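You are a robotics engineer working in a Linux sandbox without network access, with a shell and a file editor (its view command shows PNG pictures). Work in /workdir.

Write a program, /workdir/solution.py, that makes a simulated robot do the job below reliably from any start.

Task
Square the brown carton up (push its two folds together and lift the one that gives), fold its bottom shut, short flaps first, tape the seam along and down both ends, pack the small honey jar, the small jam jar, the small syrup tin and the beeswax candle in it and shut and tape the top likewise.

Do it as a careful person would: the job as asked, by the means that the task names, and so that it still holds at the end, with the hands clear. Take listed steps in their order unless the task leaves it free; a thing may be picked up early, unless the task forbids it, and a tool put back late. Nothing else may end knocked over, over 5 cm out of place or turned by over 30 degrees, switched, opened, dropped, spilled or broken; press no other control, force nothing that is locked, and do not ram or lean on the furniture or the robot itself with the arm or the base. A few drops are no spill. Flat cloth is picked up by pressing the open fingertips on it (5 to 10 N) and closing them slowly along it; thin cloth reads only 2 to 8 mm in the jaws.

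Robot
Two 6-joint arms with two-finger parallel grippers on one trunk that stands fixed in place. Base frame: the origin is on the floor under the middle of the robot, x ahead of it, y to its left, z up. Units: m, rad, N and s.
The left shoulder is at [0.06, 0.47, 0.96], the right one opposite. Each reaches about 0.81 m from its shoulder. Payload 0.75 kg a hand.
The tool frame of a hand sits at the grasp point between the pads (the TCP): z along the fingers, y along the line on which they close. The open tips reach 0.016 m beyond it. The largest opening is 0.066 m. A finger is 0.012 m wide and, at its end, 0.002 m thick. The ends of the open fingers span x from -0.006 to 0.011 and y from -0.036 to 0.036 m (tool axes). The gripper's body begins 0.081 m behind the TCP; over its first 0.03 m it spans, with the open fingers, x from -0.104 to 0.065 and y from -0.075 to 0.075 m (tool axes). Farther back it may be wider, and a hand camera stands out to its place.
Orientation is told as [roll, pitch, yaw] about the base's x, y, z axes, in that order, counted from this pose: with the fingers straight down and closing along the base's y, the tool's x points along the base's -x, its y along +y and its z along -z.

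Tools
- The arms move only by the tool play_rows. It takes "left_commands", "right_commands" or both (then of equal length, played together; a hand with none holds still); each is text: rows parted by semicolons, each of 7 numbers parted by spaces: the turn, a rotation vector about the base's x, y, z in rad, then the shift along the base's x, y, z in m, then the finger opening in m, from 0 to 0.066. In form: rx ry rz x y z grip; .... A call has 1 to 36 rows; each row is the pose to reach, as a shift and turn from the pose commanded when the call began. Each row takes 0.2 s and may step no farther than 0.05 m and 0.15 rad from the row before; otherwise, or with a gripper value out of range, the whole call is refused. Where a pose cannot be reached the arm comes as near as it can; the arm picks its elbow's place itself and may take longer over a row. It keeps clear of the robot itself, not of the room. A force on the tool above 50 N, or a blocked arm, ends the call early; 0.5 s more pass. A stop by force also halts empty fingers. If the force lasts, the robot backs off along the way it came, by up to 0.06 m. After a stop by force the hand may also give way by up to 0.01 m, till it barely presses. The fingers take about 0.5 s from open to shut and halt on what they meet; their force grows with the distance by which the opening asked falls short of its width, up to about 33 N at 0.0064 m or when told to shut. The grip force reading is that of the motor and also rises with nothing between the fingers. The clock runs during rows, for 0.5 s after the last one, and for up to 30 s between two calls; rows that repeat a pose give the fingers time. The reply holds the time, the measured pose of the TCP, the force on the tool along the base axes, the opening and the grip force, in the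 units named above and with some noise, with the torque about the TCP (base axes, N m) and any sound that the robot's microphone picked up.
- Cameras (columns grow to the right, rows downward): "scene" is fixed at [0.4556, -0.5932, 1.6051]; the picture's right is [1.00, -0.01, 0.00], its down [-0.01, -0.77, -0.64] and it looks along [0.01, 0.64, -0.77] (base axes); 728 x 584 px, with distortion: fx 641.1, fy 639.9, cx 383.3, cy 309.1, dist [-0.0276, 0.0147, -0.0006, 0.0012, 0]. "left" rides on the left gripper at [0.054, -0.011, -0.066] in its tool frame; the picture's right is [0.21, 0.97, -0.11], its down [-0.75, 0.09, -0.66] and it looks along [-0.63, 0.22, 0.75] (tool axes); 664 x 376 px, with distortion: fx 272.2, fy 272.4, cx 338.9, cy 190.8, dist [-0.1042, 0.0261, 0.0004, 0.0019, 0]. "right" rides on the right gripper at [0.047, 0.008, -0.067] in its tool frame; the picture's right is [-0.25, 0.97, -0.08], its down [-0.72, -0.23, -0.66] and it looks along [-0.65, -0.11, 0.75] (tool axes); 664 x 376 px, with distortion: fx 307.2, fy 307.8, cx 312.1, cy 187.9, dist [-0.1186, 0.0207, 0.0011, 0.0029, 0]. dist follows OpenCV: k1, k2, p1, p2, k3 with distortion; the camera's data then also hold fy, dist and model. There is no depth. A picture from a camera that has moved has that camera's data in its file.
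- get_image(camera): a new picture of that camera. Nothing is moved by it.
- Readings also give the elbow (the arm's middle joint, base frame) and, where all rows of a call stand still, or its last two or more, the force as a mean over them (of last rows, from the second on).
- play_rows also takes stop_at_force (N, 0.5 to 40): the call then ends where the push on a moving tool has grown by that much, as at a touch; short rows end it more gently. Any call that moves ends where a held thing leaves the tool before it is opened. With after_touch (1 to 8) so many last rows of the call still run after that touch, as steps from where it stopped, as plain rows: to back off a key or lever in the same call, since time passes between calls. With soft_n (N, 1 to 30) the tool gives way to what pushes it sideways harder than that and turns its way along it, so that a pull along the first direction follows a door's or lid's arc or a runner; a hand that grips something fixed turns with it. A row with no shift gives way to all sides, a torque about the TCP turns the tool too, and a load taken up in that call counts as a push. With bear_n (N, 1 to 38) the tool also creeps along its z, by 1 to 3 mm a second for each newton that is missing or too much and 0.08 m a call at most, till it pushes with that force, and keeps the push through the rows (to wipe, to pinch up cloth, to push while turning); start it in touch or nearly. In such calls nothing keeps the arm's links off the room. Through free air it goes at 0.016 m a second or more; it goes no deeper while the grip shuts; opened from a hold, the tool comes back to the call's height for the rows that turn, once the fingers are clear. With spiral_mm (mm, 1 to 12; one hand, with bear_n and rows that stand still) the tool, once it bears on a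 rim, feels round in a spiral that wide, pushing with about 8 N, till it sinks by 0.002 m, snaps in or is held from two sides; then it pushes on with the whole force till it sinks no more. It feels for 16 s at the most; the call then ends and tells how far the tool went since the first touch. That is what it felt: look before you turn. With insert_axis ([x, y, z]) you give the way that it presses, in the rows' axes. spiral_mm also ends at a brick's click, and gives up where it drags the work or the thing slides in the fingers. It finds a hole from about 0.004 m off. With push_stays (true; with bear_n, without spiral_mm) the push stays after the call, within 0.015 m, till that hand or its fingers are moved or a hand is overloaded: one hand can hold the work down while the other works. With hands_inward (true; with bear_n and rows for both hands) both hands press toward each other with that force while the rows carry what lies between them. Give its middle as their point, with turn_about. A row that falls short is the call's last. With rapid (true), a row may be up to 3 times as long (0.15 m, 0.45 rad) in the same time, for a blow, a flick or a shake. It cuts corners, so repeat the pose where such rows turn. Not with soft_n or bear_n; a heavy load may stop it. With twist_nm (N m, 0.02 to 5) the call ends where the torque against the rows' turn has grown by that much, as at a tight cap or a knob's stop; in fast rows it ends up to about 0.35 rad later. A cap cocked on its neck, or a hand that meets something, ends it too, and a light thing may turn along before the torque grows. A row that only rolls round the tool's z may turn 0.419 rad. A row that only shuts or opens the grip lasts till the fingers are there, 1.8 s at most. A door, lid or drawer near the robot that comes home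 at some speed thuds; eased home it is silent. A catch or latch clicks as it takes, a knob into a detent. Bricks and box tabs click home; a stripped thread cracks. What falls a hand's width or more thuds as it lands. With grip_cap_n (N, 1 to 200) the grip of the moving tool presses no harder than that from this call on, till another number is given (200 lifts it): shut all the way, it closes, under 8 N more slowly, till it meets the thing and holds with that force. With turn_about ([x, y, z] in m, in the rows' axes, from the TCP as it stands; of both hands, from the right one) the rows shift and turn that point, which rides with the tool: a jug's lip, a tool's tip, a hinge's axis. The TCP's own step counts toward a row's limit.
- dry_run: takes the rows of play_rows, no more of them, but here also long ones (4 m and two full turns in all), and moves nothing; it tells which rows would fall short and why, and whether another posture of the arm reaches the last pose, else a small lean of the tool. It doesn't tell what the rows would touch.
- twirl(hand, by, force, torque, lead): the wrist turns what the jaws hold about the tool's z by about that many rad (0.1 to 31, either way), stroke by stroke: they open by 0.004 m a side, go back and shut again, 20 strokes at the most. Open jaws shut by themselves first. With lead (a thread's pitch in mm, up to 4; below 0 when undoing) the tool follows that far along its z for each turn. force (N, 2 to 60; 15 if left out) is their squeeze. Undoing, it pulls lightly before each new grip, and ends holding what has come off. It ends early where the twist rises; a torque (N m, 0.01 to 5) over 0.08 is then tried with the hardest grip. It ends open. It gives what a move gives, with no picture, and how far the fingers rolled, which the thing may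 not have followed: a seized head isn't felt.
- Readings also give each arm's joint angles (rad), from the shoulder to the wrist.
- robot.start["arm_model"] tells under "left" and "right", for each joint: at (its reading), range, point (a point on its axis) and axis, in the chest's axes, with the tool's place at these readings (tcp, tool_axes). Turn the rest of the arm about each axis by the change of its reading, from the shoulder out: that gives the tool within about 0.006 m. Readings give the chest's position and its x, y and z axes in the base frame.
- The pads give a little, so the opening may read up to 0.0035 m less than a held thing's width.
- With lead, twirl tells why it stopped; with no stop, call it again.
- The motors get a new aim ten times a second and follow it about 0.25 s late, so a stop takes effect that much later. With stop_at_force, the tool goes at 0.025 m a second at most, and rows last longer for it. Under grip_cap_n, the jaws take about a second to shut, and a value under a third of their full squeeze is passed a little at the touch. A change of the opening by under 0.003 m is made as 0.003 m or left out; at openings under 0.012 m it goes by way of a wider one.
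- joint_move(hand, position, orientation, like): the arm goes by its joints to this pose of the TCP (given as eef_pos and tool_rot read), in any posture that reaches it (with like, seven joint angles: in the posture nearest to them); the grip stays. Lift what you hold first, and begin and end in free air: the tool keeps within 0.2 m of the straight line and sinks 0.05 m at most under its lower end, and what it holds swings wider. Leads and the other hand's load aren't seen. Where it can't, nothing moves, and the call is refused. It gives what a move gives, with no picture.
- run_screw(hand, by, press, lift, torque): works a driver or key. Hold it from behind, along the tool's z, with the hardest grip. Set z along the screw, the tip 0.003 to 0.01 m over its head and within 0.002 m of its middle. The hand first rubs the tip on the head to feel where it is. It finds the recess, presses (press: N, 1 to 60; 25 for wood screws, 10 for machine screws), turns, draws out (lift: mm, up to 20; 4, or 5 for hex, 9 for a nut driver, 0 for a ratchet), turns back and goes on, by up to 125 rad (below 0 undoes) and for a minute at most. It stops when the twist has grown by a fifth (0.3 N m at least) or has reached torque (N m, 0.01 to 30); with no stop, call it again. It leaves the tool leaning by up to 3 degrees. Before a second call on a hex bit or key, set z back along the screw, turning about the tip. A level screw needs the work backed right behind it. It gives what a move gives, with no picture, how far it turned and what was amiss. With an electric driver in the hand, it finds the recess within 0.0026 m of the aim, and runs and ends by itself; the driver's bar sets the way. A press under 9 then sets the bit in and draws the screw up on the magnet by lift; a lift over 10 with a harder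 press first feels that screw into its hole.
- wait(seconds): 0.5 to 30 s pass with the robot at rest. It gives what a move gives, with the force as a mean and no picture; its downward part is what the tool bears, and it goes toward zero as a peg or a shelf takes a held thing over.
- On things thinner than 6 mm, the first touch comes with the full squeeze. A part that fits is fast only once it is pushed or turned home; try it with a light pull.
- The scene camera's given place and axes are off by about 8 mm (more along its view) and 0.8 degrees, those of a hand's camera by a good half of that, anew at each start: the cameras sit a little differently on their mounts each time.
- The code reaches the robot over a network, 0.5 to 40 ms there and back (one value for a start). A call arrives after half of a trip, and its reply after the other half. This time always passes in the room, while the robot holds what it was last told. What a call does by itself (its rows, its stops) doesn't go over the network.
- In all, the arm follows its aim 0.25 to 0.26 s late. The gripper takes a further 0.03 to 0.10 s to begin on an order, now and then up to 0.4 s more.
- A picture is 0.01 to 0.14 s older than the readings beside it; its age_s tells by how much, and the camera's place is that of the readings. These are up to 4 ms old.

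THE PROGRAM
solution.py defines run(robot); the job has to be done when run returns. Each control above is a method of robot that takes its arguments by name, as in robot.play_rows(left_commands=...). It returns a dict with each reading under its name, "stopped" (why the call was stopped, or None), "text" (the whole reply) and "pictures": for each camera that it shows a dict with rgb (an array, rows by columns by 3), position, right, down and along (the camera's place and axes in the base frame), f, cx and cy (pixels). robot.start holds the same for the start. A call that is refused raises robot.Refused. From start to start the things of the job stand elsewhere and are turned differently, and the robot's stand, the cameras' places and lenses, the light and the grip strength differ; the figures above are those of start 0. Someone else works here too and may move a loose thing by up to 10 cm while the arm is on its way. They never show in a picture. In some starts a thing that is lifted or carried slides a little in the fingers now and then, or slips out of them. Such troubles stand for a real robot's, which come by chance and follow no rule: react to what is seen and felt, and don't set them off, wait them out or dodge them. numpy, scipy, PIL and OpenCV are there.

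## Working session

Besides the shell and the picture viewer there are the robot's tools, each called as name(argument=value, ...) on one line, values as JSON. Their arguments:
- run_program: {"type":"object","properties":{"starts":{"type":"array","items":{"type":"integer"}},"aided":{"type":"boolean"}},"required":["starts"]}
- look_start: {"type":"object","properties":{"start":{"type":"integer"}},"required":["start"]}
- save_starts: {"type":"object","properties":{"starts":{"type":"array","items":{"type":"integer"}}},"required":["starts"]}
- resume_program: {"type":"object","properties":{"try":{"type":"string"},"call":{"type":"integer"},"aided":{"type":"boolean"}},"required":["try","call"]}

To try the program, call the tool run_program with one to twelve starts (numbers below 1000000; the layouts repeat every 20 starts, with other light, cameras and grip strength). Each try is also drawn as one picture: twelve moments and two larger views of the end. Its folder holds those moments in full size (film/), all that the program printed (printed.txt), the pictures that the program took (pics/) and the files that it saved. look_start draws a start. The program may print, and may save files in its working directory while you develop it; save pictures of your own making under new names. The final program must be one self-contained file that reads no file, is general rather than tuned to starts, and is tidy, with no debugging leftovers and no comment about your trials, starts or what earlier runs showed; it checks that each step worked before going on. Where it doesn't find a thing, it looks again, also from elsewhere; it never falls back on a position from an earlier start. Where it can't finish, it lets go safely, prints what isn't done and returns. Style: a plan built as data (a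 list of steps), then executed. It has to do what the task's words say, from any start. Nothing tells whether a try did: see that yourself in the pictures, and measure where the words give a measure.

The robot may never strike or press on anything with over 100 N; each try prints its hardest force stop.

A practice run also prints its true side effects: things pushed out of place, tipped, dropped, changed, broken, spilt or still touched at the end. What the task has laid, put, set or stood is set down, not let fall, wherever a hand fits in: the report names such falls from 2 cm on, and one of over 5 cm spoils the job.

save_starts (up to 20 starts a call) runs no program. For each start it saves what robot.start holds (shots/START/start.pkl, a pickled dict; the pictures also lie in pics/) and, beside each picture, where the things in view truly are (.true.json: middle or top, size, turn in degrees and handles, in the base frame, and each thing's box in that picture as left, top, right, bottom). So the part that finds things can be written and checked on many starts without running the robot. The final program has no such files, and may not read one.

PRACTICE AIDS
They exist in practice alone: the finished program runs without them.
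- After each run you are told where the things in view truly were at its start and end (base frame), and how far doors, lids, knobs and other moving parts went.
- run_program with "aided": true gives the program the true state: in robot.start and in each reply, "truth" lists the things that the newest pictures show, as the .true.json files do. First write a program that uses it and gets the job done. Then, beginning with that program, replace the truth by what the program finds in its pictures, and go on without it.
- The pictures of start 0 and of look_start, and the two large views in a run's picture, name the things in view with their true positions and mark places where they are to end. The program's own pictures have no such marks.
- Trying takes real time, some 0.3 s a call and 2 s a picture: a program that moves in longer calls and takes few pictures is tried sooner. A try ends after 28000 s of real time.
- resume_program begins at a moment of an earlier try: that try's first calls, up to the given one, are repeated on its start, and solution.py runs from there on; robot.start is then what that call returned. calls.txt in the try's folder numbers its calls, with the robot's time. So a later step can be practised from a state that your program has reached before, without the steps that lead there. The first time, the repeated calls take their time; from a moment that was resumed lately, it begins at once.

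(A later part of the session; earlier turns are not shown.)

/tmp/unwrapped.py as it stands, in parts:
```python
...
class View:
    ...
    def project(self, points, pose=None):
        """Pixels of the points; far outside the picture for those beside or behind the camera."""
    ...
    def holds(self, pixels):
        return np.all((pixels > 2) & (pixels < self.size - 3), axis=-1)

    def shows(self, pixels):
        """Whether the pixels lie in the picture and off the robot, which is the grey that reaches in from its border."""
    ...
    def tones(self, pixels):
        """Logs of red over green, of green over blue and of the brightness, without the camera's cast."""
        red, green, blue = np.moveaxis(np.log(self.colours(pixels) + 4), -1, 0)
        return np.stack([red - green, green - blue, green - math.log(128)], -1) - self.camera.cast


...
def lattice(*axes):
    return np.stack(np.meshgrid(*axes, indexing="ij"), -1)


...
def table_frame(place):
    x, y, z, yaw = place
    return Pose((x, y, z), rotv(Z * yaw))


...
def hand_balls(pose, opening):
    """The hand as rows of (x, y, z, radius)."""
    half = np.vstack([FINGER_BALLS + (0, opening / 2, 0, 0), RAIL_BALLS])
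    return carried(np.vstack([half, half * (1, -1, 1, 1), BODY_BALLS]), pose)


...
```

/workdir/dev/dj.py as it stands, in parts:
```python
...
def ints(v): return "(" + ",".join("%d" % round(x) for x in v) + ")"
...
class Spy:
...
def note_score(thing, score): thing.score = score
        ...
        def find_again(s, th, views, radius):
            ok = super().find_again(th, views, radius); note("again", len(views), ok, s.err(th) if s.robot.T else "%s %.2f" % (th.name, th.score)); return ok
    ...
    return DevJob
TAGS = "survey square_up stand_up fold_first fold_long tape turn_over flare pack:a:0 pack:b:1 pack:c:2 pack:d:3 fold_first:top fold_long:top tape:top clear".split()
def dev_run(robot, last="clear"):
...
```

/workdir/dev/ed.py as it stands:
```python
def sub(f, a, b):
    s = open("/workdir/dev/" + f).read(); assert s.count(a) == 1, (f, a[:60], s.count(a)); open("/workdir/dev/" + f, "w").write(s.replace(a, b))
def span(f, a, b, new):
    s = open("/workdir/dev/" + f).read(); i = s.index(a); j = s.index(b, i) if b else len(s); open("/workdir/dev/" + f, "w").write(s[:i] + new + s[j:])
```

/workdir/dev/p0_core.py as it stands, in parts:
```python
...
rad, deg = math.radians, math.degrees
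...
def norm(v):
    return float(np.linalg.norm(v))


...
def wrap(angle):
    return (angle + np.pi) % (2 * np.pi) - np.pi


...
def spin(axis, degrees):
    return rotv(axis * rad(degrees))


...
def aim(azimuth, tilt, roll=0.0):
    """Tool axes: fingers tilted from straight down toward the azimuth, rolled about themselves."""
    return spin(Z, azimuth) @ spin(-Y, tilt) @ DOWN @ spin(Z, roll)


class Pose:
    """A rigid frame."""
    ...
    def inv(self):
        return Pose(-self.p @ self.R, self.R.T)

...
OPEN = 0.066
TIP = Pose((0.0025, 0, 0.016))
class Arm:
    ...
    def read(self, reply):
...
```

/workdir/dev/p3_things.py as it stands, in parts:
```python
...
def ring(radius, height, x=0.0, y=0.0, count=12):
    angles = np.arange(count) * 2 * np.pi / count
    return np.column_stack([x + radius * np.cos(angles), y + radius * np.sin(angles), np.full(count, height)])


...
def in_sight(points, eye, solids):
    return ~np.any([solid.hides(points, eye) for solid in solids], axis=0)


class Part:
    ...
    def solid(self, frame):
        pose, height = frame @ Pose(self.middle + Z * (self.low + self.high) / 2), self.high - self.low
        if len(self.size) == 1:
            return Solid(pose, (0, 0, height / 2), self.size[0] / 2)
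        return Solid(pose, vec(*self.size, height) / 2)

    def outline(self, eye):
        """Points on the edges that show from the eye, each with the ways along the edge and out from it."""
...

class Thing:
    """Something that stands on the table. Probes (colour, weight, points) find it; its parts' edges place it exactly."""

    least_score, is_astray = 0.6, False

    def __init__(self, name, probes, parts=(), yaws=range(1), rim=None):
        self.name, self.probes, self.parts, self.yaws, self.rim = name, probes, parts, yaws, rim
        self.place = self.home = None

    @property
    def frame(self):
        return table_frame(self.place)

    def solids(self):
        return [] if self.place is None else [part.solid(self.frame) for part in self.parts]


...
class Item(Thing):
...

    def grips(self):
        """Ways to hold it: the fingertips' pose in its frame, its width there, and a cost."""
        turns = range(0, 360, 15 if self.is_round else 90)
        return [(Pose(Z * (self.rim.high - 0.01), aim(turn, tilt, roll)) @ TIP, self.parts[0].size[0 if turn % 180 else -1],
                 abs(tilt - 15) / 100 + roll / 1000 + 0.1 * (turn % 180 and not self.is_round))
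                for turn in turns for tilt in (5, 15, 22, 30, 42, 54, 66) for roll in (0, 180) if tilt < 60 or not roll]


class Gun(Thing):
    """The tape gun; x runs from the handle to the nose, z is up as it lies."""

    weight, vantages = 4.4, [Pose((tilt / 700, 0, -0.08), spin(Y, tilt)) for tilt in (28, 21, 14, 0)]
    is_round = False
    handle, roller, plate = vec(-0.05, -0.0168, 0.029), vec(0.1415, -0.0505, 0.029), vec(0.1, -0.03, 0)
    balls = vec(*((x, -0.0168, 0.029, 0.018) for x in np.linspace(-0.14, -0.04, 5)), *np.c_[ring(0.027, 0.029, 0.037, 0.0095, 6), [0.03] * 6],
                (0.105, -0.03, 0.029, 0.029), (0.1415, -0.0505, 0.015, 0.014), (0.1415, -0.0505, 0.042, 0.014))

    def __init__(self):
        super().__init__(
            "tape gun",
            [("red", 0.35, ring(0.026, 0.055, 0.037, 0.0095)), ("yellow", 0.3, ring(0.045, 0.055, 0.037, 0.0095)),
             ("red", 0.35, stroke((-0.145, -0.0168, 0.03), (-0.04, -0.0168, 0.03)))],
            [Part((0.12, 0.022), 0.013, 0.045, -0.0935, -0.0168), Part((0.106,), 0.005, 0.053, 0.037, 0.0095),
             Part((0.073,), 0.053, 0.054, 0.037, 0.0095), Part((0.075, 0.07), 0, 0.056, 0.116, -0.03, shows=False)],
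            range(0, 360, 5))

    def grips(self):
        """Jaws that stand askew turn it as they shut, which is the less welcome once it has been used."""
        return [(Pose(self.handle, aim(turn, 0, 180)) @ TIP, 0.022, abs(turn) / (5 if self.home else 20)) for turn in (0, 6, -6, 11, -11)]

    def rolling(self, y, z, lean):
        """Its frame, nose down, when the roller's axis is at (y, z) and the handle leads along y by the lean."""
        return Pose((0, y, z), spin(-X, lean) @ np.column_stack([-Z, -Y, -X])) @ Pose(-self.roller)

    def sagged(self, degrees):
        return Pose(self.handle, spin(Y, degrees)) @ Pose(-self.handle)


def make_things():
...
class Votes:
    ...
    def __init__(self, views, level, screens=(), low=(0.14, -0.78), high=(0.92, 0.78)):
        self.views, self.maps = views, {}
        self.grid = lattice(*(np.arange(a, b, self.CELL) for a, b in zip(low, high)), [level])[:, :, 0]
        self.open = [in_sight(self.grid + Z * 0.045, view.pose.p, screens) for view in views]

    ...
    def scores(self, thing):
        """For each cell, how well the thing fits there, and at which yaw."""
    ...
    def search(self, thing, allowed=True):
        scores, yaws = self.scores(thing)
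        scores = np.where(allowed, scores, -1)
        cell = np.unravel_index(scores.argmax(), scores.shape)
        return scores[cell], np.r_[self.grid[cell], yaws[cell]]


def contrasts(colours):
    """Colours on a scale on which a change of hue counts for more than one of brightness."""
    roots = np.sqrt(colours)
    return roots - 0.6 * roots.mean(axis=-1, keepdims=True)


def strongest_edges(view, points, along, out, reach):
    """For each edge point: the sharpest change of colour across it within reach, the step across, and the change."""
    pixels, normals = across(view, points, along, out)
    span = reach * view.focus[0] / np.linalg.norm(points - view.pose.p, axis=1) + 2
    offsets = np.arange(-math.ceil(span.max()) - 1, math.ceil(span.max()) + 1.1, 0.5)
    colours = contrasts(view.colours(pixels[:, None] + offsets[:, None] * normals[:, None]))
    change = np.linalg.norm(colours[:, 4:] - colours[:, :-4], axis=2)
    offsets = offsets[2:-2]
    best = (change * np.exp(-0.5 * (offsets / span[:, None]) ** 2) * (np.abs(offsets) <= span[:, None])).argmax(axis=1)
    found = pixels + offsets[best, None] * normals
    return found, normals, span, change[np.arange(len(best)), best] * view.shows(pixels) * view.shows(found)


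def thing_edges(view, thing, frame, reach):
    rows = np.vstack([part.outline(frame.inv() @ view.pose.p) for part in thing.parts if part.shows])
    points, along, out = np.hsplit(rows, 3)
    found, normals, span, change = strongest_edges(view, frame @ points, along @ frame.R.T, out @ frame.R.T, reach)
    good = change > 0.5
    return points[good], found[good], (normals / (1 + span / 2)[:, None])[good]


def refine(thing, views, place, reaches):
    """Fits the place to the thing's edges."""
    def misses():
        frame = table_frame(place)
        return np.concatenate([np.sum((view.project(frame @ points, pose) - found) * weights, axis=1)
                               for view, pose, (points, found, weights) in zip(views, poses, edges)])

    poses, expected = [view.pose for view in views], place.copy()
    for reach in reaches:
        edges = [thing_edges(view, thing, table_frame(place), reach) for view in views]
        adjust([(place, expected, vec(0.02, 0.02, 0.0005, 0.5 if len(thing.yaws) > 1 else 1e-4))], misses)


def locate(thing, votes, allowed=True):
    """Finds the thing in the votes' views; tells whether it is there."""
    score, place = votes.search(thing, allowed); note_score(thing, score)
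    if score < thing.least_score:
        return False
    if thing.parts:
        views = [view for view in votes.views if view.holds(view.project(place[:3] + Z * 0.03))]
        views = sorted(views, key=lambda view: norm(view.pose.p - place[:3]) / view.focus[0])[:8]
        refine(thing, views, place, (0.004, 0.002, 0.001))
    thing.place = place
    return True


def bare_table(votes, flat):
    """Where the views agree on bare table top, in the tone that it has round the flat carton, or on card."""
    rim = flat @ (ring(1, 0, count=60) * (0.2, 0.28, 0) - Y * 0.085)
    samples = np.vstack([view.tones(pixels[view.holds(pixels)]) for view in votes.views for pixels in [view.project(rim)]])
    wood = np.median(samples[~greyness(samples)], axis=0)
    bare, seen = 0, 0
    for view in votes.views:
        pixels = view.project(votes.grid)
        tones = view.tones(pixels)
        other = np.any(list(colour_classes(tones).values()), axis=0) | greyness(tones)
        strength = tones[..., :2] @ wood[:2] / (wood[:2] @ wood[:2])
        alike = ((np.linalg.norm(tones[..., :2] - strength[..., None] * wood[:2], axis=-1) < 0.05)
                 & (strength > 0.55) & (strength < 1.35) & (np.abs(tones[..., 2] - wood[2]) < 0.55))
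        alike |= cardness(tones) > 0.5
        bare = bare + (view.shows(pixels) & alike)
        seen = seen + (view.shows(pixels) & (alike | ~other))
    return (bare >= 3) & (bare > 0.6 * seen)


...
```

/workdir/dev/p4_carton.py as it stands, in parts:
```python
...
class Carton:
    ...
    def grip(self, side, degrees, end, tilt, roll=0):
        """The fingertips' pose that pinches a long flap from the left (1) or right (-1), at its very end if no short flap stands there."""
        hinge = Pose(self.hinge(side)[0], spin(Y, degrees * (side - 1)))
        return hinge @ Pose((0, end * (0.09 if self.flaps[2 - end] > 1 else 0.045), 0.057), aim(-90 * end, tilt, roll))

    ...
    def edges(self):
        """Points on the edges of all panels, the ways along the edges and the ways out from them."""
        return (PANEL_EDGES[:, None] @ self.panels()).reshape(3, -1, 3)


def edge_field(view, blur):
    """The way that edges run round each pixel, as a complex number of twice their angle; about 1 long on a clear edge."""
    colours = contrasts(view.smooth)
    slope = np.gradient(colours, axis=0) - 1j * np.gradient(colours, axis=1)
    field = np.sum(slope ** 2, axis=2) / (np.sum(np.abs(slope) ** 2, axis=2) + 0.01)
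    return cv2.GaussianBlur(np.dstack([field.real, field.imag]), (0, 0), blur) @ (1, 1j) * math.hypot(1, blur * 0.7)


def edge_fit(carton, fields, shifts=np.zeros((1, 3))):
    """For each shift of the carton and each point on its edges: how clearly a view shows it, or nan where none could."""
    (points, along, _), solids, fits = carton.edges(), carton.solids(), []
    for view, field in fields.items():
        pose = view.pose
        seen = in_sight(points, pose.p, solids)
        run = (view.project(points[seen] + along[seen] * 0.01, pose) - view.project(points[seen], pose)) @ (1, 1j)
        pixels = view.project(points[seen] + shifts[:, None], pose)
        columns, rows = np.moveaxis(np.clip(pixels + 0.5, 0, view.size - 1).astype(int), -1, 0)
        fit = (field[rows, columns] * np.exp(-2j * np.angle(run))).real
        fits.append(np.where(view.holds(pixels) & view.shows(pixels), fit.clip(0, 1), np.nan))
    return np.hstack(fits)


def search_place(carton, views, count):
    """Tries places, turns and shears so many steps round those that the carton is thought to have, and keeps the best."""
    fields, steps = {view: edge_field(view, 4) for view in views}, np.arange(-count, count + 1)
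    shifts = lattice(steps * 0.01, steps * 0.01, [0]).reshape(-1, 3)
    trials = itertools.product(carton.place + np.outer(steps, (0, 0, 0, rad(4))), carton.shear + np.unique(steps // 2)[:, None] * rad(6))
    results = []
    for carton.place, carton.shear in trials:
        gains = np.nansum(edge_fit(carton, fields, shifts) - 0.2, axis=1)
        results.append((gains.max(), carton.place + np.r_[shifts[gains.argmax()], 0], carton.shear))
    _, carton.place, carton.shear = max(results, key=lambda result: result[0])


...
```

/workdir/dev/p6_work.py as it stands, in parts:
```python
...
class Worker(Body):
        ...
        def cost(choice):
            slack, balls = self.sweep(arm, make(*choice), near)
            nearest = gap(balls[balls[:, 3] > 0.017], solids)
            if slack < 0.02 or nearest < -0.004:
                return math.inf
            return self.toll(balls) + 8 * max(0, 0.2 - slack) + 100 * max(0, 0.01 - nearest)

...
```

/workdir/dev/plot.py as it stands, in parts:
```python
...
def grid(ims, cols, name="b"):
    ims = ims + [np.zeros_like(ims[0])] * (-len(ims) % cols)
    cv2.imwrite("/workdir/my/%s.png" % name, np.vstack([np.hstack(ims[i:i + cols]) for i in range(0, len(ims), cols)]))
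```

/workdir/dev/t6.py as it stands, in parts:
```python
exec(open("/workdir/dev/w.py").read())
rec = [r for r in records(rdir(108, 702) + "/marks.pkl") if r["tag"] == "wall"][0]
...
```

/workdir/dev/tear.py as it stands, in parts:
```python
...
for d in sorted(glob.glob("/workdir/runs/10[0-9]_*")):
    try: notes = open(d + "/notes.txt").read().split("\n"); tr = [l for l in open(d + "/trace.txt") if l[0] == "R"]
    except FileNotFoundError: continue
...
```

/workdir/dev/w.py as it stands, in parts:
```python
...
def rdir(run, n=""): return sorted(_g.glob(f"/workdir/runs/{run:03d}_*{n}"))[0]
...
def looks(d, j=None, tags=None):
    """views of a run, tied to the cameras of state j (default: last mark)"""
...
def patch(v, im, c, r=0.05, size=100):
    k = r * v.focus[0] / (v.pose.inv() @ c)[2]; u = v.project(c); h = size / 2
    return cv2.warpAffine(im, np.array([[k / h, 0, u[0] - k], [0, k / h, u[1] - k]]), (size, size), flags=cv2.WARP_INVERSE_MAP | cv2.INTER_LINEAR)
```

View /workdir/my/a.png

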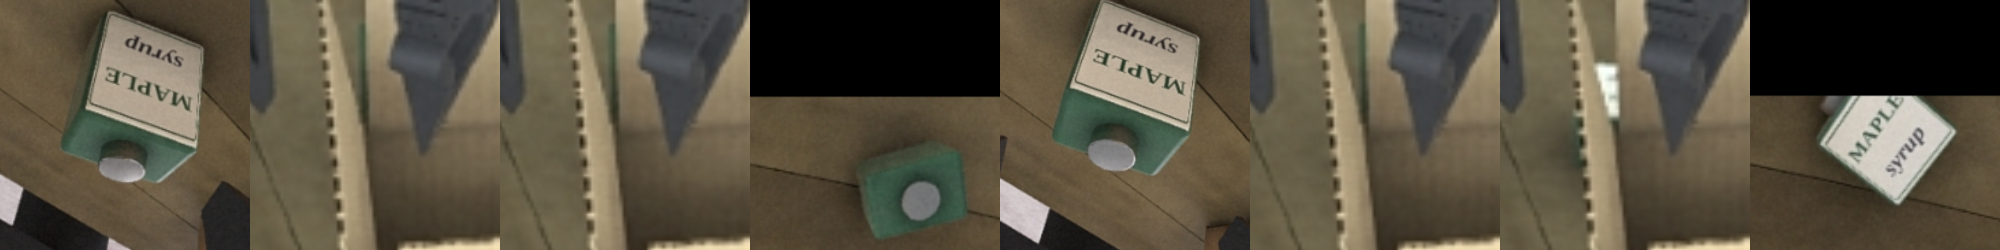

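```bash
cd /workdir/dev; cat p5_robot.py; sed -n '/^def find_table/,$p' p3_things.py; grep -n "def adjust" -A22 p2_flat.py; grep -n "def table_frame" -A3 p2_flat.py; grep -n "def lattice" -A3 p2_flat.py;  grep -n "def greyness" -A3 p2_flat.py; cat md.py | head -40
```

```text
# ---------------------------------------------------------------- keeping clear

FINGER_BALLS = vec((0, 0, -0.005, 0.005), (0, 0.003, -0.025, 0.011), (0, 0.006, -0.05, 0.016), (0, 0.008, -0.075, 0.022))
RAIL_BALLS = vec((0.016, 0.062, -0.11, 0.016), (-0.016, 0.062, -0.11, 0.016), (0, 0.03, -0.115, 0.03))
BODY_BALLS = vec((-0.088, 0, -0.131, 0.03), (-0.05, 0, -0.145, 0.022), (0.05, 0, -0.093, 0.021),
                 (0, 0, -0.135, 0.036), (0, 0, -0.18, 0.036), (0, 0, -0.216, 0.036))
STAND = Solid(Pose((0, 0, 0.4)), (0.18, 0.62, 0.435))


def carried(balls, pose):
    return np.column_stack([pose @ balls[:, :3], balls[:, 3]])


def hand_balls(pose, opening):
    """The hand as rows of (x, y, z, radius)."""
    half = np.vstack([FINGER_BALLS + (0, opening / 2, 0, 0), RAIL_BALLS])
    return carried(np.vstack([half, half * (1, -1, 1, 1), BODY_BALLS]), pose)


def arm_balls(arm, q, opening):
    """The hand, what it holds, and the links."""
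    pose = arm.place(q)
    wrist = pose @ vec(0, 0, -0.216)
    elbow = arm.shoulder + rotv(Z * q[0]) @ vec(math.sin(q[1] + CRANK), 0, math.cos(q[1] + CRANK)) * UPPER_ARM
    links = np.column_stack([stroke(wrist, elbow, 7)[1:], np.full(6, 0.034)])
    return np.vstack([hand_balls(pose, opening), carried(arm.bulk, pose), links])


def gaps(balls, solids):
    """How near the balls come to each solid."""
    return np.array([np.min(solid.distance(balls[:, :3]) - balls[:, 3]) for solid in solids])


def gap(balls, solids):
    return gaps(balls, solids).min(initial=1.0)


class Balls:
    """Balls as an obstacle."""

    def __init__(self, balls):
        self.balls = balls

    def distance(self, points):
        return np.min(np.linalg.norm(points[:, None] - self.balls[:, :3], axis=-1) - self.balls[:, 3], axis=1)


def ease(arm, pose, near=RELAXED):
    """How far the joints stay from their ends, and the wrist from straight, at this pose; below 0 it is out of reach."""
    q = arm.joints(pose, near)
    return min(np.min(q - JOINT_LOW), np.min(JOINT_HIGH - q), q[4] * np.sign(near[4]) - LEAST_BEND - 0.04)


def route(arm, end, opening, solids, margin=0.02, dodges=()):
    """Postures that lead the arm from its aim to the end posture by straight ways of the joints, clear of the solids."""
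    start = arm.q_sent
    needed = np.minimum.reduce([gaps(arm_balls(arm, q, opening), solids) - 0.004 for q in (start, end)] + [np.full(len(solids), margin)])
    stops = []
    for q in (start, end):
        pose = arm.place(q)
        inward = unit((arm.shoulder - pose.p) * (1, 1, 0))
        for shift in (pose.R[:, 2] * -0.05, Z * 0.04, Z * 0.1 + inward * 0.02, Z * 0.18 + inward * 0.06, Z * 0.1 + inward * 0.12,
                      Z * 0.26 + inward * 0.12, *dodges):
            stops.append(arm.joints(pose + shift, q))
        stops += [np.r_[q[0], lift, elbow, q[3:]] for lift, elbow in ((-0.6, 2.1), (-0.4, 1.6), (-0.9, 2.0))]
    nodes = [start, end] + [q for q in stops if np.all((q > JOINT_LOW) & (q < JOINT_HIGH)) and q[4] * np.sign(start[4]) > 0.2]

    def is_clear(a, b):
        between = np.linspace(a, b, 3 + int(np.sum(np.abs(b - a) * JOINT_SWEEP) / 0.02))
        return np.all(gaps(np.vstack([arm_balls(arm, q, opening) for q in between]), solids) >= needed)

    def length(i, j):
        return norm((nodes[i] - nodes[j]) * JOINT_SWEEP) + 0.02

    queue, reached = [(0.0, 0.0, [0])], set()
    while queue:
        _, so_far, path = heapq.heappop(queue)
        if path[-1] in reached or (len(path) > 1 and not is_clear(nodes[path[-2]], nodes[path[-1]])):
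            continue
        if path[-1] == 1:
            return [nodes[i] for i in path[1:]]
        reached.add(path[-1])
        for i in set(range(len(nodes))) - reached:
            heapq.heappush(queue, (so_far + length(path[-1], i) + length(i, 1), so_far + length(path[-1], i), path + [i]))
    return None
def find_table(votes, flat):
    """The table as the rectangle that holds most bare top and least else, and the spots on it that are surely table."""
    bare = bare_table(votes, flat)
    gains, points = np.where(bare[::2, ::2], 1.0, -0.7).ravel(), votes.grid[::2, ::2].reshape(-1, 3) - flat.p
    best = (0, None)
    for yaw in range(-44, 45):
        cells = np.round((points @ spin(Z, yaw))[:, :2] / 0.01).astype(int) + 150
        limits = np.array([(140, 160), (130, 160)])
        for axis in (1, 0, 1, 0):
            band = (cells[:, 1 - axis] >= limits[1 - axis, 0]) & (cells[:, 1 - axis] <= limits[1 - axis, 1])
            profile = np.bincount(cells[band, axis], gains[band])
            limits[axis] = best_run(profile - 1e-6)
        gain = profile[limits[0, 0]:limits[0, 1] + 1].sum()
        if gain > best[0]:
            middle = flat.p + spin(Z, yaw) @ vec(*(limits.mean(axis=1) - 150) * 0.01, -0.4)
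            best = (gain, Solid(Pose(middle, spin(Z, yaw)), (*(np.ptp(limits, axis=1) + 1) * 0.005, 0.4)))
    sure = (cv2.blur(bare.astype(float), (31, 31)) > 0.7) & (best[1].distance(votes.grid - Z * 0.1) < -0.055)
    return best[1], votes.grid[::5, ::5][sure[::5, ::5]]
18:def adjust(unknowns, misses, rounds=2):
19-    """Robust least squares, in place. Unknowns are (values, expected values, spreads); misses count in their spreads."""
20-    for _ in range(rounds):
21-        base, slopes = misses(), []
22-        for values, _, spreads in unknowns:
23-            for i, spread in enumerate(spreads):
24-                values[i] += spread * 1e-3
25-                slopes.append((misses() - base) * 1e3)
26-                values[i] -= spread * 1e-3
27-        slopes = np.array(slopes)
28-        weighted = slopes / (1 + (2 * base) ** 2)
29-        drift = np.concatenate([(values - expected) / spreads for values, expected, spreads in unknowns])
30-        steps = np.linalg.solve(weighted @ slopes.T + np.eye(len(drift)), -weighted @ base - drift)
31-        for values, _, spreads in unknowns:
32-            values += steps[:len(values)] * spreads
33-            steps = steps[len(values):]
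34-
35-
36-# ---------------------------------------------------------------- the flat carton, and calibration on it
37-
38-TABLE_GUESS = 0.74
39-ARM_SPREAD = np.r_[np.radians([1, 0.5, 0.5, 3, 2, 2, 0.5, 0.5, 0.5]), 0.003, 0.003, 0.003]
40-HAND_CAMERA_SPREAD = np.r_[0.003, 0.003, 0.006, [rad(0.3)] * 3]
56:def table_frame(place):
57-    x, y, z, yaw = place
58-    return Pose((x, y, z), rotv(Z * yaw))
59-
14:def lattice(*axes):
15-    return np.stack(np.meshgrid(*axes, indexing="ij"), -1)
16-
17-
9:def greyness(tones):
10-    """Whether the tones may be the robot's own."""
11-    return np.hypot(tones[..., 0], tones[..., 1]) < 0.15
12-
"""mock with one thing displaced as the hand comes for it: md.py seeds"""
exec(open("/workdir/dev/mj.py").read().split('if __name__ == "__main__" and len')[0])
class MD(MJ):
    def find_again(s, th, *a):
        s.count += 1
        if s.count == s.when:
            p = th.place.copy()
            for _ in range(200):
                a = s.rng.uniform(0, 6.283); th.place = p + s.rng.uniform(0.05, 0.1) * vec(math.cos(a), math.sin(a), 0, 0); B = carried(th.balls, th.frame)
                if gap(B, s.obstacles(th, s.table)) > 0.008 and s.table.distance(B[:, :3] * (1, 1, 0) + Z * (s.level - 0.1)).max() < -0.01 and min(norm((th.frame.p - a.shoulder)[:2]) for a in s.arms) < 0.735: break
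            else: th.place = p
            s.log.append("MOVED:" + th.name[:3] + ints(p[:2] * 100) + ints(th.place[:2] * 100))
        return True
def trial(seed):
    r = Mock(); j = layout(seed % 20, MD, r); r.boot(); r.j = j; j.between = {}; j.log = []; j.rng = np.random.default_rng(seed); j.count = 0; j.when = j.rng.integers(1, 9)
    for a in j.arms: j.swing(a, mirrored(a, *REST))
    for name, step in list(zip(TAGS, make_plan(j)))[1:]:
        if not carry_out(j, step._replace(check=None)): print(seed, name, *j.log[-4:], flush=True); return j
    print(seed, "ok", len(j.log), flush=True); return j
if sys.argv[0].endswith("md.py"):
    for n in map(int, sys.argv[1:]): trial(n)
```

```bash
cd /workdir/dev; mkdir -p old/v123; cp p*.py old/v123/; PYTHONPATH=. python3 - <<'E'
from ed import *
sub("p3_things.py",'''class Thing:
    """Something that stands on the table. Probes (colour, weight, points) find it; its parts' edges place it exactly."""

    least_score, is_astray = 0.6, False
''','''UPRIGHT = Pose()


class Thing:
    """Something that stands on the table. Probes (colour, weight, points) find it; its parts' edges place it exactly."""

    least_score, is_astray, may_have_fallen = 0.6, False, False
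    posture, postures = UPRIGHT, ()
''')
sub("p3_things.py",'''        return table_frame(self.place)

    def solids(self):
        return [] if''','''        return table_frame(self.place) @ self.posture

    def solids(self):
        return [] if''')
span("p3_things.py",'''
    def grips(self):
        """Ways to hold it: the''','''

class Gun''','''        self.postures = [UPRIGHT] + [Pose((-self.height / 2, 0, side / 2), spin(Y, 90) @ spin(Z, turn)) for side, turn in zip(size, (0, 90))]
        self.patch = Thing(name, [(colour, 1.0, ring(0.014, 0.03)), (colour, -1.0, ring(0.06, 0.03)),
                                  ("white", 0.8, ring(0.014, 0.03)), ("white", -0.8, ring(0.06, 0.03))])

    def grips(self):
        """Ways to hold it: the fingertips' pose in its frame, its width there, and a cost. Those for a lying one can stand it up."""
        depth = 0 if self.posture is UPRIGHT else -0.007
        grips = [(Pose(Z * (self.rim.high - 0.01), aim(turn, tilt, roll)) @ (TIP + Z * depth), self.parts[0].size[0 if turn % 180 else -1],
                  abs(tilt - 15) / 100 + roll / 1000 + 0.1 * (turn % 180 and not self.is_round))
                 for turn in range(0, 360, 15 if self.is_round else 90)
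                 for tilt in (5, 15, 22, 30, 42, 54, 66) for roll in (0, 180) if tilt < 60 or not roll]
        return [grip for grip in grips if not depth or np.all(hand_balls(self.posture @ grip[0], OPEN) @ (0, 0, 1, -1) > 0.003)]
''')
sub("p3_things.py",'''        self.views, self.maps = views, {}
''','''        self.views, self.screens, self.maps = views, list(screens), {}
''')
sub("p3_things.py",'''        return scores[cell], np.r_[self.grid[cell], yaws[cell]]
''','''        return scores[cell], np.r_[self.grid[cell], yaws[cell]]

    def views_of(self, place):
        """The views that show the place largest."""
        views = [view for view in self.views if view.holds(view.project(place[:3] + Z * 0.03))]
        return sorted(views, key=lambda view: norm(view.pose.p - place[:3]) / view.focus[0])[:8]
''')
sub("p3_things.py",'''        frame = table_frame(place)
        return np.concatenate''','''        frame = table_frame(place) @ thing.posture
        return np.concatenate''')
sub("p3_things.py","thing_edges(view, thing, table_frame(place), reach)","thing_edges(view, thing, table_frame(place) @ thing.posture, reach)")
span("p3_things.py","def locate(thing","\n\ndef bare_table",'''def search_postures(item, votes, allowed):
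    """Tries the item standing and lying at all yaws round the best patch of its colours.

    Returns how clearly the views show its edges at best, from 0 to 1, and that place and posture.
    """
    share, spot = votes.search(item.patch, allowed); note_patch(share)
    fields = {view: edge_field(view, 1 + 0.0015 * view.focus[0] / norm(view.pose.p - spot[:3])) for view in votes.views_of(spot)[:5]}
    shifts = lattice(*[np.linspace(-0.024, 0.024, 13)] * 2, [0]).reshape(-1, 3)
    best = (0, 0, spot, UPRIGHT)
    for posture in item.postures * (share > 0.25 and len(fields) > 0):
        for yaw in item.yaws if posture is UPRIGHT else range(0, 360, 10):
            frame, fits = Pose(spot[:3], spin(Z, yaw)) @ posture, []
            for view, field in fields.items():
                eye = view.pose.p
                points, along, _ = np.hsplit(np.vstack([part.outline(frame.inv() @ eye) for part in item.parts]), 3)
                seen = in_sight(frame @ points, eye, votes.screens + [item.parts[0].solid(frame)])
                fits.append(edge_match(view, field, frame @ points[seen], along[seen] @ frame.R.T, shifts))
            fits = np.hstack(fits)
            gains = np.nansum(fits - 0.3, axis=1)
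            i = gains.argmax()
            found = gains[i], np.nansum(fits[i]) / max(np.isfinite(fits[i]).sum(), 50), np.r_[spot[:3] + shifts[i], rad(yaw)], posture; note_found(found)
            best = max(best, found, key=lambda result: result[0])
    return best[1:]


def locate(thing, votes, allowed=True):
    """Finds the thing in the votes' views; tells whether it is there."""
    score, place = votes.search(thing, allowed); note_score(thing, score)
    is_there, posture = score >= thing.least_score, UPRIGHT
    if thing.postures and (thing.may_have_fallen or not is_there):
        fit, place, posture = search_postures(thing, votes, allowed); note("postures", thing.name, "%.2f %.2f" % (score, fit), thing.postures.index(posture), place)
        is_there = fit > 0.45
    if is_there:
        thing.place, thing.posture, thing.may_have_fallen = place, posture, posture is not UPRIGHT
        if thing.parts:
            refine(thing, votes.views_of(place), place, (0.004, 0.002, 0.001))
    return is_there
''')
span("p4_carton.py","def edge_field(view","\n\ndef search_place",'''def edge_fit(carton, fields, shifts=np.zeros((1, 3))):
    """For each shift of the carton: how clearly the views show those points on its edges that it does not hide itself."""
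    (points, along, _), solids, fits = carton.edges(), carton.solids(), []
    for view, field in fields.items():
        seen = in_sight(points, view.pose.p, solids)
        fits.append(edge_match(view, field, points[seen], along[seen], shifts))
    return np.hstack(fits)
''')
sub("p3_things.py","def strongest_edges(view",'''def edge_field(view, blur):
    """The way that edges run round each pixel, as a complex number of twice their angle; about 1 long on a clear edge."""
    colours = contrasts(view.smooth)
    slope = np.gradient(colours, axis=0) - 1j * np.gradient(colours, axis=1)
    field = np.sum(slope ** 2, axis=2) / (np.sum(np.abs(slope) ** 2, axis=2) + 0.01)
    return cv2.GaussianBlur(np.dstack([field.real, field.imag]), (0, 0), blur) @ (1, 1j) * math.hypot(1, blur * 0.7)


def edge_match(view, field, points, along, shifts):
    """For each shift of these points on edges: how clearly the view shows each of them, or nan where it could not."""
    pose = view.pose
    run = (view.project(points + along * 0.01, pose) - view.project(points, pose)) @ (1, 1j)
    pixels = view.project(points + shifts[:, None], pose)
    columns, rows = np.moveaxis(np.clip(pixels + 0.5, 0, view.size - 1).astype(int), -1, 0)
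    fit = (field[rows, columns] * np.exp(-2j * np.angle(run))).real
    return np.where(view.holds(pixels) & view.shows(pixels), fit.clip(0, 1), np.nan)


def strongest_edges(view''')
E
cat >> dj.py <<'E'
FOUND = []
def note_patch(share): FOUND[:] = [share]
def note_found(f): FOUND.append(f)
E
sed -n '/^def locate/,/^def bare/p' p3_things.py | tail -5; grep -n "note_\|; note" mkf | head; cat > /tmp/c.py <<'E'
exec(open("/workdir/dev/w.py").read())
note=lambda *a: None
def rep(it):
    F=FOUND[1:]; out="patch %.2f"%FOUND[0]
    if not F: return out
    b=max(F,key=lambda f:f[0])
    for k,p in enumerate(it.postures):
        f=max((f for f in F if f[3] is p),key=lambda f:f[0]); out+=" | %s%d g%.0f f%.2f %s y%.0f"%("*"*(f is b),k,f[0],f[1],ints(f[2][:2]*1000),deg(f[2][3]))
    r=[f for f in F if f[3] is b[3] and abs(wrap(f[2][3]-b[2][3]))>2.5]
    if r and b[3] is not UPRIGHT: out+=" rev g%.0f"%max(f[0] for f in r)
    return out
def fresh(j):
    new=make_things()[0]
    for a,b in zip(new,j.items): a.place=b.place
    j.items=new
if __name__=="__main__" and sys.argv[0].endswith("c.py"):
  for run,n,c in ((123,"864",(0.359,0.329)),(118,"826",None)):
    d=rdir(run,n); j,V=looks(d,tags=["pack:b:1"]); L=[l for l in open(d+"/notes.txt") if "left the tool" in l and l.startswith("TEXT")]; n0=int(L[-1].split()[1])
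    V=[v for v in V if v.n>n0]; j.carton=V[0].then.carton; j.items=V[0].then.items; fresh(j); it=j.items[2]; p0=it.place.copy(); print(n,p0,[(v.n,v.camera.name[0]) for v in V[:14]])
    for k in (2,3,4,8):
        it.place=p0.copy(); it.may_have_fallen=True; t=time.time(); ok=j.find_again(it,V[:k],0.1); print(k,ok,"%.2f"%it.score,rep(it),it.place,"%.1fs"%(time.time()-t))
E
python3 /tmp/c.py
```

```text
            refine(thing, votes.views_of(place), place, (0.004, 0.002, 0.001))
    return is_there


def bare_table(votes, flat):
6:D = r"(?:self\.(?:say|mark|peek|gunsay)|note|note_score)\("
864 [0.384 0.358 0.744 0.   ] [(335, 's'), (338, 'l'), (340, 'l'), (342, 'l'), (344, 'l'), (346, 'l'), (348, 'l'), (350, 'l'), (357, 'l'), (359, 'r'), (360, 's'), (362, 'l'), (363, 's'), (365, 'l')]
2 True 0.52 patch 0.80 | 0 g14 f0.42 (368,329) y70 | 1 g36 f0.55 (372,345) y180 | *2 g38 f0.59 (371,340) y3 rev g29 [0.371 0.34  0.744 0.05 ] 0.5s
3 True 0.47 patch 0.80 | 0 g14 f0.42 (368,329) y70 | 1 g36 f0.55 (372,345) y180 | *2 g38 f0.59 (371,340) y3 rev g29 [0.371 0.34  0.744 0.05 ] 0.5s
4 True 0.54 patch 0.82 | 0 g20 f0.39 (360,337) y90 | *1 g78 f0.71 (365,336) y86 | 2 g65 f0.65 (364,337) y270 rev g63 [0.365 0.336 0.744 1.496] 0.9s
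8 True 0.49 patch 0.80 | 0 g12 f0.35 (361,344) y90 | 1 g67 f0.63 (361,336) y270 | *2 g81 f0.67 (362,339) y78 rev g60 [0.362 0.339 0.744 1.362] 1.1s
826 [0.292 0.317 0.737 0.   ] [(329, 's'), (332, 'l'), (334, 'l'), (340, 'l'), (342, 'r'), (343, 's'), (345, 'l'), (346, 's'), (348, 'l'), (349, 's'), (351, 'l'), (352, 's'), (354, 'l'), (355, 's')]
2 True 0.95 patch 1.00 | 0 g23 f0.47 (331,321) y100 | 1 g41 f0.69 (331,317) y90 | *2 g50 f0.78 (333,321) y2 rev g46 [0.333 0.321 0.737 0.027] 0.5s
3 True 0.93 patch 1.00 | 0 g17 f0.40 (331,321) y100 | 1 g51 f0.63 (343,325) y270 | *2 g66 f0.72 (336,319) y88 rev g53 [0.336 0.319 0.737 1.541] 0.8s
4 True 0.91 patch 1.00 | 0 g17 f0.40 (331,321) y100 | 1 g51 f0.63 (343,325) y270 | *2 g66 f0.72 (336,319) y88 rev g53 [0.336 0.319 0.737 1.541] 0.8s
8 True 0.78 patch 1.00 | 0 g16 f0.36 (323,321) y100 | 1 g48 f0.53 (331,329) y190 | *2 g94 f0.74 (328,320) y3 rev g82 [0.328 0.32  0.737 0.056] 1.3s
```

```bash
cd /workdir/dev; cp /tmp/c.py ly.py; cat > /tmp/d.py <<'E'
exec(open("/workdir/dev/ly.py").read())
rows=[]
for run,n in ((123,"864"),(118,"826")):
    d=rdir(run,n); j,V=looks(d,tags=["pack:b:1"]); L=[l for l in open(d+"/notes.txt") if "left the tool" in l and l.startswith("TEXT")]; n0=int(L[-1].split()[1])
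    V=[v for v in V if v.n>n0]; j.carton=V[0].then.carton; j.items=V[0].then.items; fresh(j); it=j.items[2]
    it.may_have_fallen=True; j.find_again(it,V[:8],0.1); ims=[]
    for v in V[:12]:
        c=it.place[:3]+Z*0.02
        if v.holds(v.project(c)):
            P=np.vstack([p.outline(it.frame.inv()@v.pose.p) for p in it.parts])[:,:3]; im=patch(v,v.rgb[...,::-1],c,0.06,300).copy()
            k=0.06*v.focus[0]/(v.pose.inv()@c)[2]
            for u in (v.project(it.frame@P)-v.project(c))/k*150+150: cv2.circle(im,tuple(u.astype(int)),1,(0,0,255),-1)
            ims.append(im)
    rows.append(np.hstack((ims+[ims[0]*0]*6)[:6]))
cv2.imwrite("/workdir/my/a.png",np.vstack(rows))
E
python3 /tmp/d.py
```

```text
(no output)
```

View /workdir/my/a.png

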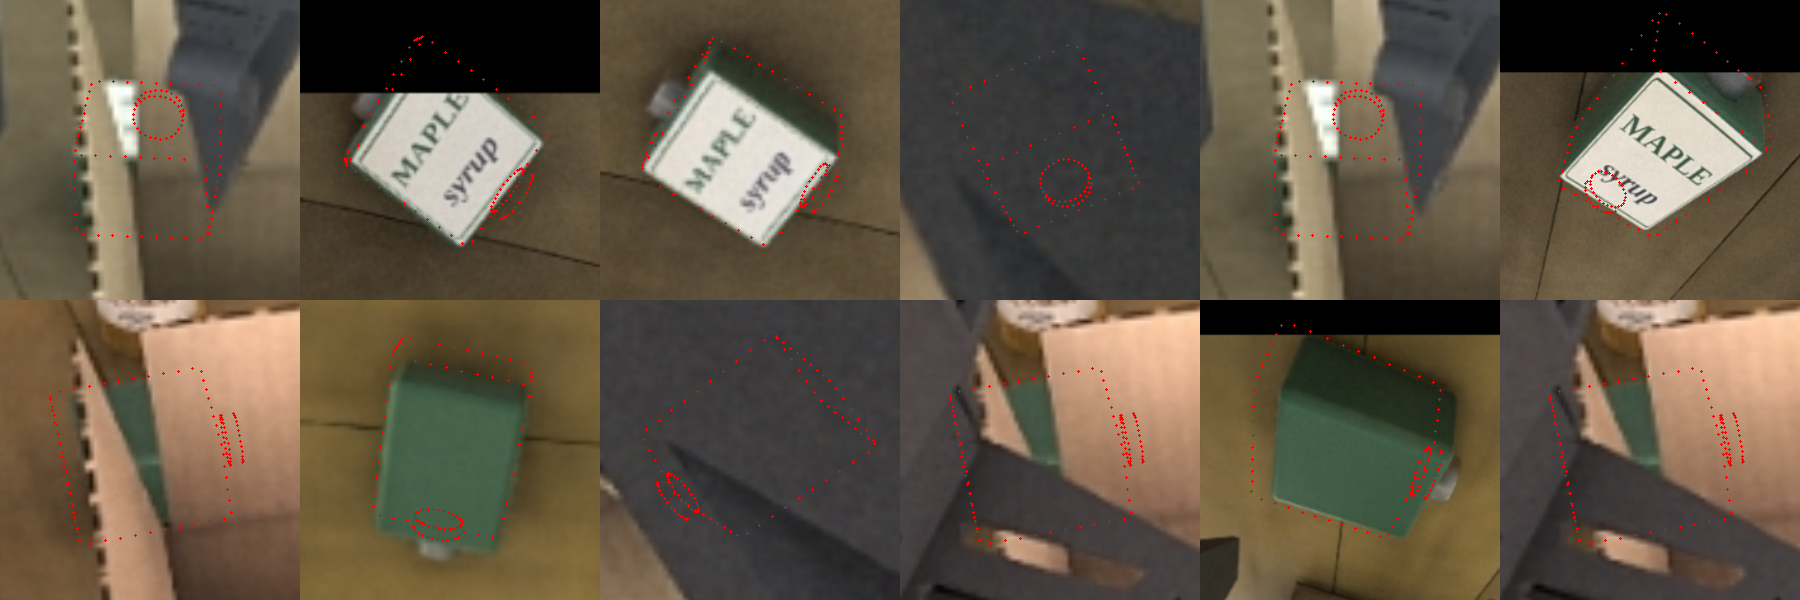

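```bash
cd /workdir/dev; cp old/v123/p4_carton.py .; PYTHONPATH=. python3 - <<'E'
from ed import *
span("p3_things.py","def edge_field(view","def strongest_edges(view","")
span("p3_things.py","def search_postures(","\n\ndef locate",'''def shadow(thing, frame, eye):
    """The cells round the origin on which the thing at this frame throws its shadow from the eye."""
    cells = np.zeros((81, 81), np.float32)
    for part in thing.parts:
        rays = frame @ np.vstack([part.corners + Z * part.low, part.corners + Z * part.high]) - eye
        corners = (eye - rays * eye[2] / rays[:, 2:])[:, 1::-1] / FINE_CELL + 40.5
        cv2.fillConvexPoly(cells, cv2.convexHull(corners.astype(np.int32)), 1)
    return cells


def search_postures(item, votes, allowed):
    """Tries the item standing and lying at all yaws round the best patch of its colours.

    Returns the share of its shape that stands out from the table at best, and that place and posture.
    """
    share, spot = votes.search(item.patch, allowed); note_patch(share)
    middle, sights, best = spot[:3] + Z * 0.025, [], (0, 0, spot, UPRIGHT)
    cells = lattice(*[np.arange(-55, 56) * FINE_CELL] * 2, [0])[:, :, 0]
    for view in votes.views_of(spot):
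        pixels = view.project(middle + cells)
        hues, seen = view.tones(pixels)[..., :2], view.holds(pixels) & view.shows(pixels) & in_sight(middle + cells, view.pose.p, votes.screens)
        if share > 0.25 and seen[55, 55]:
            stands_out = np.linalg.norm(hues - np.median(hues[seen], axis=0), axis=-1) > 0.13
            sights.append((view.pose.p - middle, np.float32([seen & stands_out, seen]))); note_mask(sights)
    for posture, yaw in itertools.product(item.postures, range(0, 360, 10)) if sights else ():
        frame = Pose(Z * -0.025, spin(Z, yaw)) @ posture
        filled, area = np.sum([[cv2.matchTemplate(mask, shadow(item, frame, eye), cv2.TM_CCORR) for mask in masks] for eye, masks in sights], axis=0)
        cell = np.unravel_index(np.argmax(filled - area / 2), area.shape)
        found = filled[cell] - area[cell] / 2, filled[cell] / max(area[cell], 400), np.r_[spot[:3] + cells[40:, 40:][cell], rad(yaw)], posture; note_found(found)
        best = max(best, found, key=lambda result: result[0])
    return best[1:]
''')
sub("p3_things.py","UPRIGHT = Pose()\n","UPRIGHT = Pose()\nFINE_CELL = 0.002\n")
sub("p3_things.py","is_there = fit > 0.45","is_there = fit > 0.7")
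E
echo 'def note_mask(s): globals()["SIGHTS"] = s' >> dj.py; sed -i 's/note|note_score)/note|note_\\w+)/' mkf; grep -n "^D = " mkf; python3 /tmp/c.py | cut -c1-190; python3 /tmp/d.py
```

```text
6:D = r"(?:self\.(?:say|mark|peek|gunsay)|note|note_\w+)\("
864 [0.384 0.358 0.744 0.   ] [(335, 's'), (338, 'l'), (340, 'l'), (342, 'l'), (344, 'l'), (346, 'l'), (348, 'l'), (350, 'l'), (357, 'l'), (359, 'r'), (360, 's'), (362, 'l'), (363, 's'), (36
2 True 0.52 patch 0.80 | 0 g316 f0.98 (366,329) y80 | 1 g293 f0.94 (362,333) y90 | *2 g346 f0.96 (359,332) y66 rev g332 [0.359 0.332 0.744 1.153] 0.3s
3 True 0.47 patch 0.80 | 0 g316 f0.98 (366,329) y80 | 1 g293 f0.94 (362,333) y90 | *2 g346 f0.96 (359,332) y66 rev g332 [0.359 0.332 0.744 1.153] 0.3s
4 True 0.54 patch 0.82 | 0 g731 f0.99 (356,333) y70 | 1 g719 f0.94 (358,329) y260 | *2 g832 f0.93 (360,332) y73 rev g814 [0.36  0.332 0.744 1.276] 0.5s
8 True 0.49 patch 0.80 | 0 g830 f0.94 (355,332) y80 | 1 g897 f0.91 (359,330) y260 | *2 g1000 f0.93 (359,332) y73 rev g980 [0.359 0.332 0.744 1.266] 0.8s
826 [0.292 0.317 0.737 0.   ] [(329, 's'), (332, 'l'), (334, 'l'), (340, 'l'), (342, 'r'), (343, 's'), (345, 'l'), (346, 's'), (348, 'l'), (349, 's'), (351, 'l'), (352, 's'), (354, 'l'), (35
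2 True 0.95 patch 1.00 | 0 g416 f0.97 (327,323) y20 | 1 g398 f0.94 (333,323) y20 | *2 g490 f0.97 (338,321) y2 rev g466 [0.338 0.321 0.737 0.043] 0.3s
3 True 0.93 patch 1.00 | 0 g548 f0.97 (329,321) y20 | 1 g564 f0.94 (333,321) y20 | *2 g710 f0.96 (337,322) y3 rev g678 [0.337 0.322 0.737 0.056] 0.5s
4 True 0.91 patch 1.00 | 0 g548 f0.97 (329,321) y20 | 1 g564 f0.94 (333,321) y20 | *2 g710 f0.96 (337,322) y3 rev g678 [0.337 0.322 0.737 0.056] 0.5s
8 True 0.78 patch 1.00 | 0 g770 f0.76 (329,329) y0 | 1 g977 f0.84 (335,327) y0 | *2 g1282 f0.93 (336,321) y4 rev g1226 [0.336 0.321 0.737 0.065] 0.8s
```

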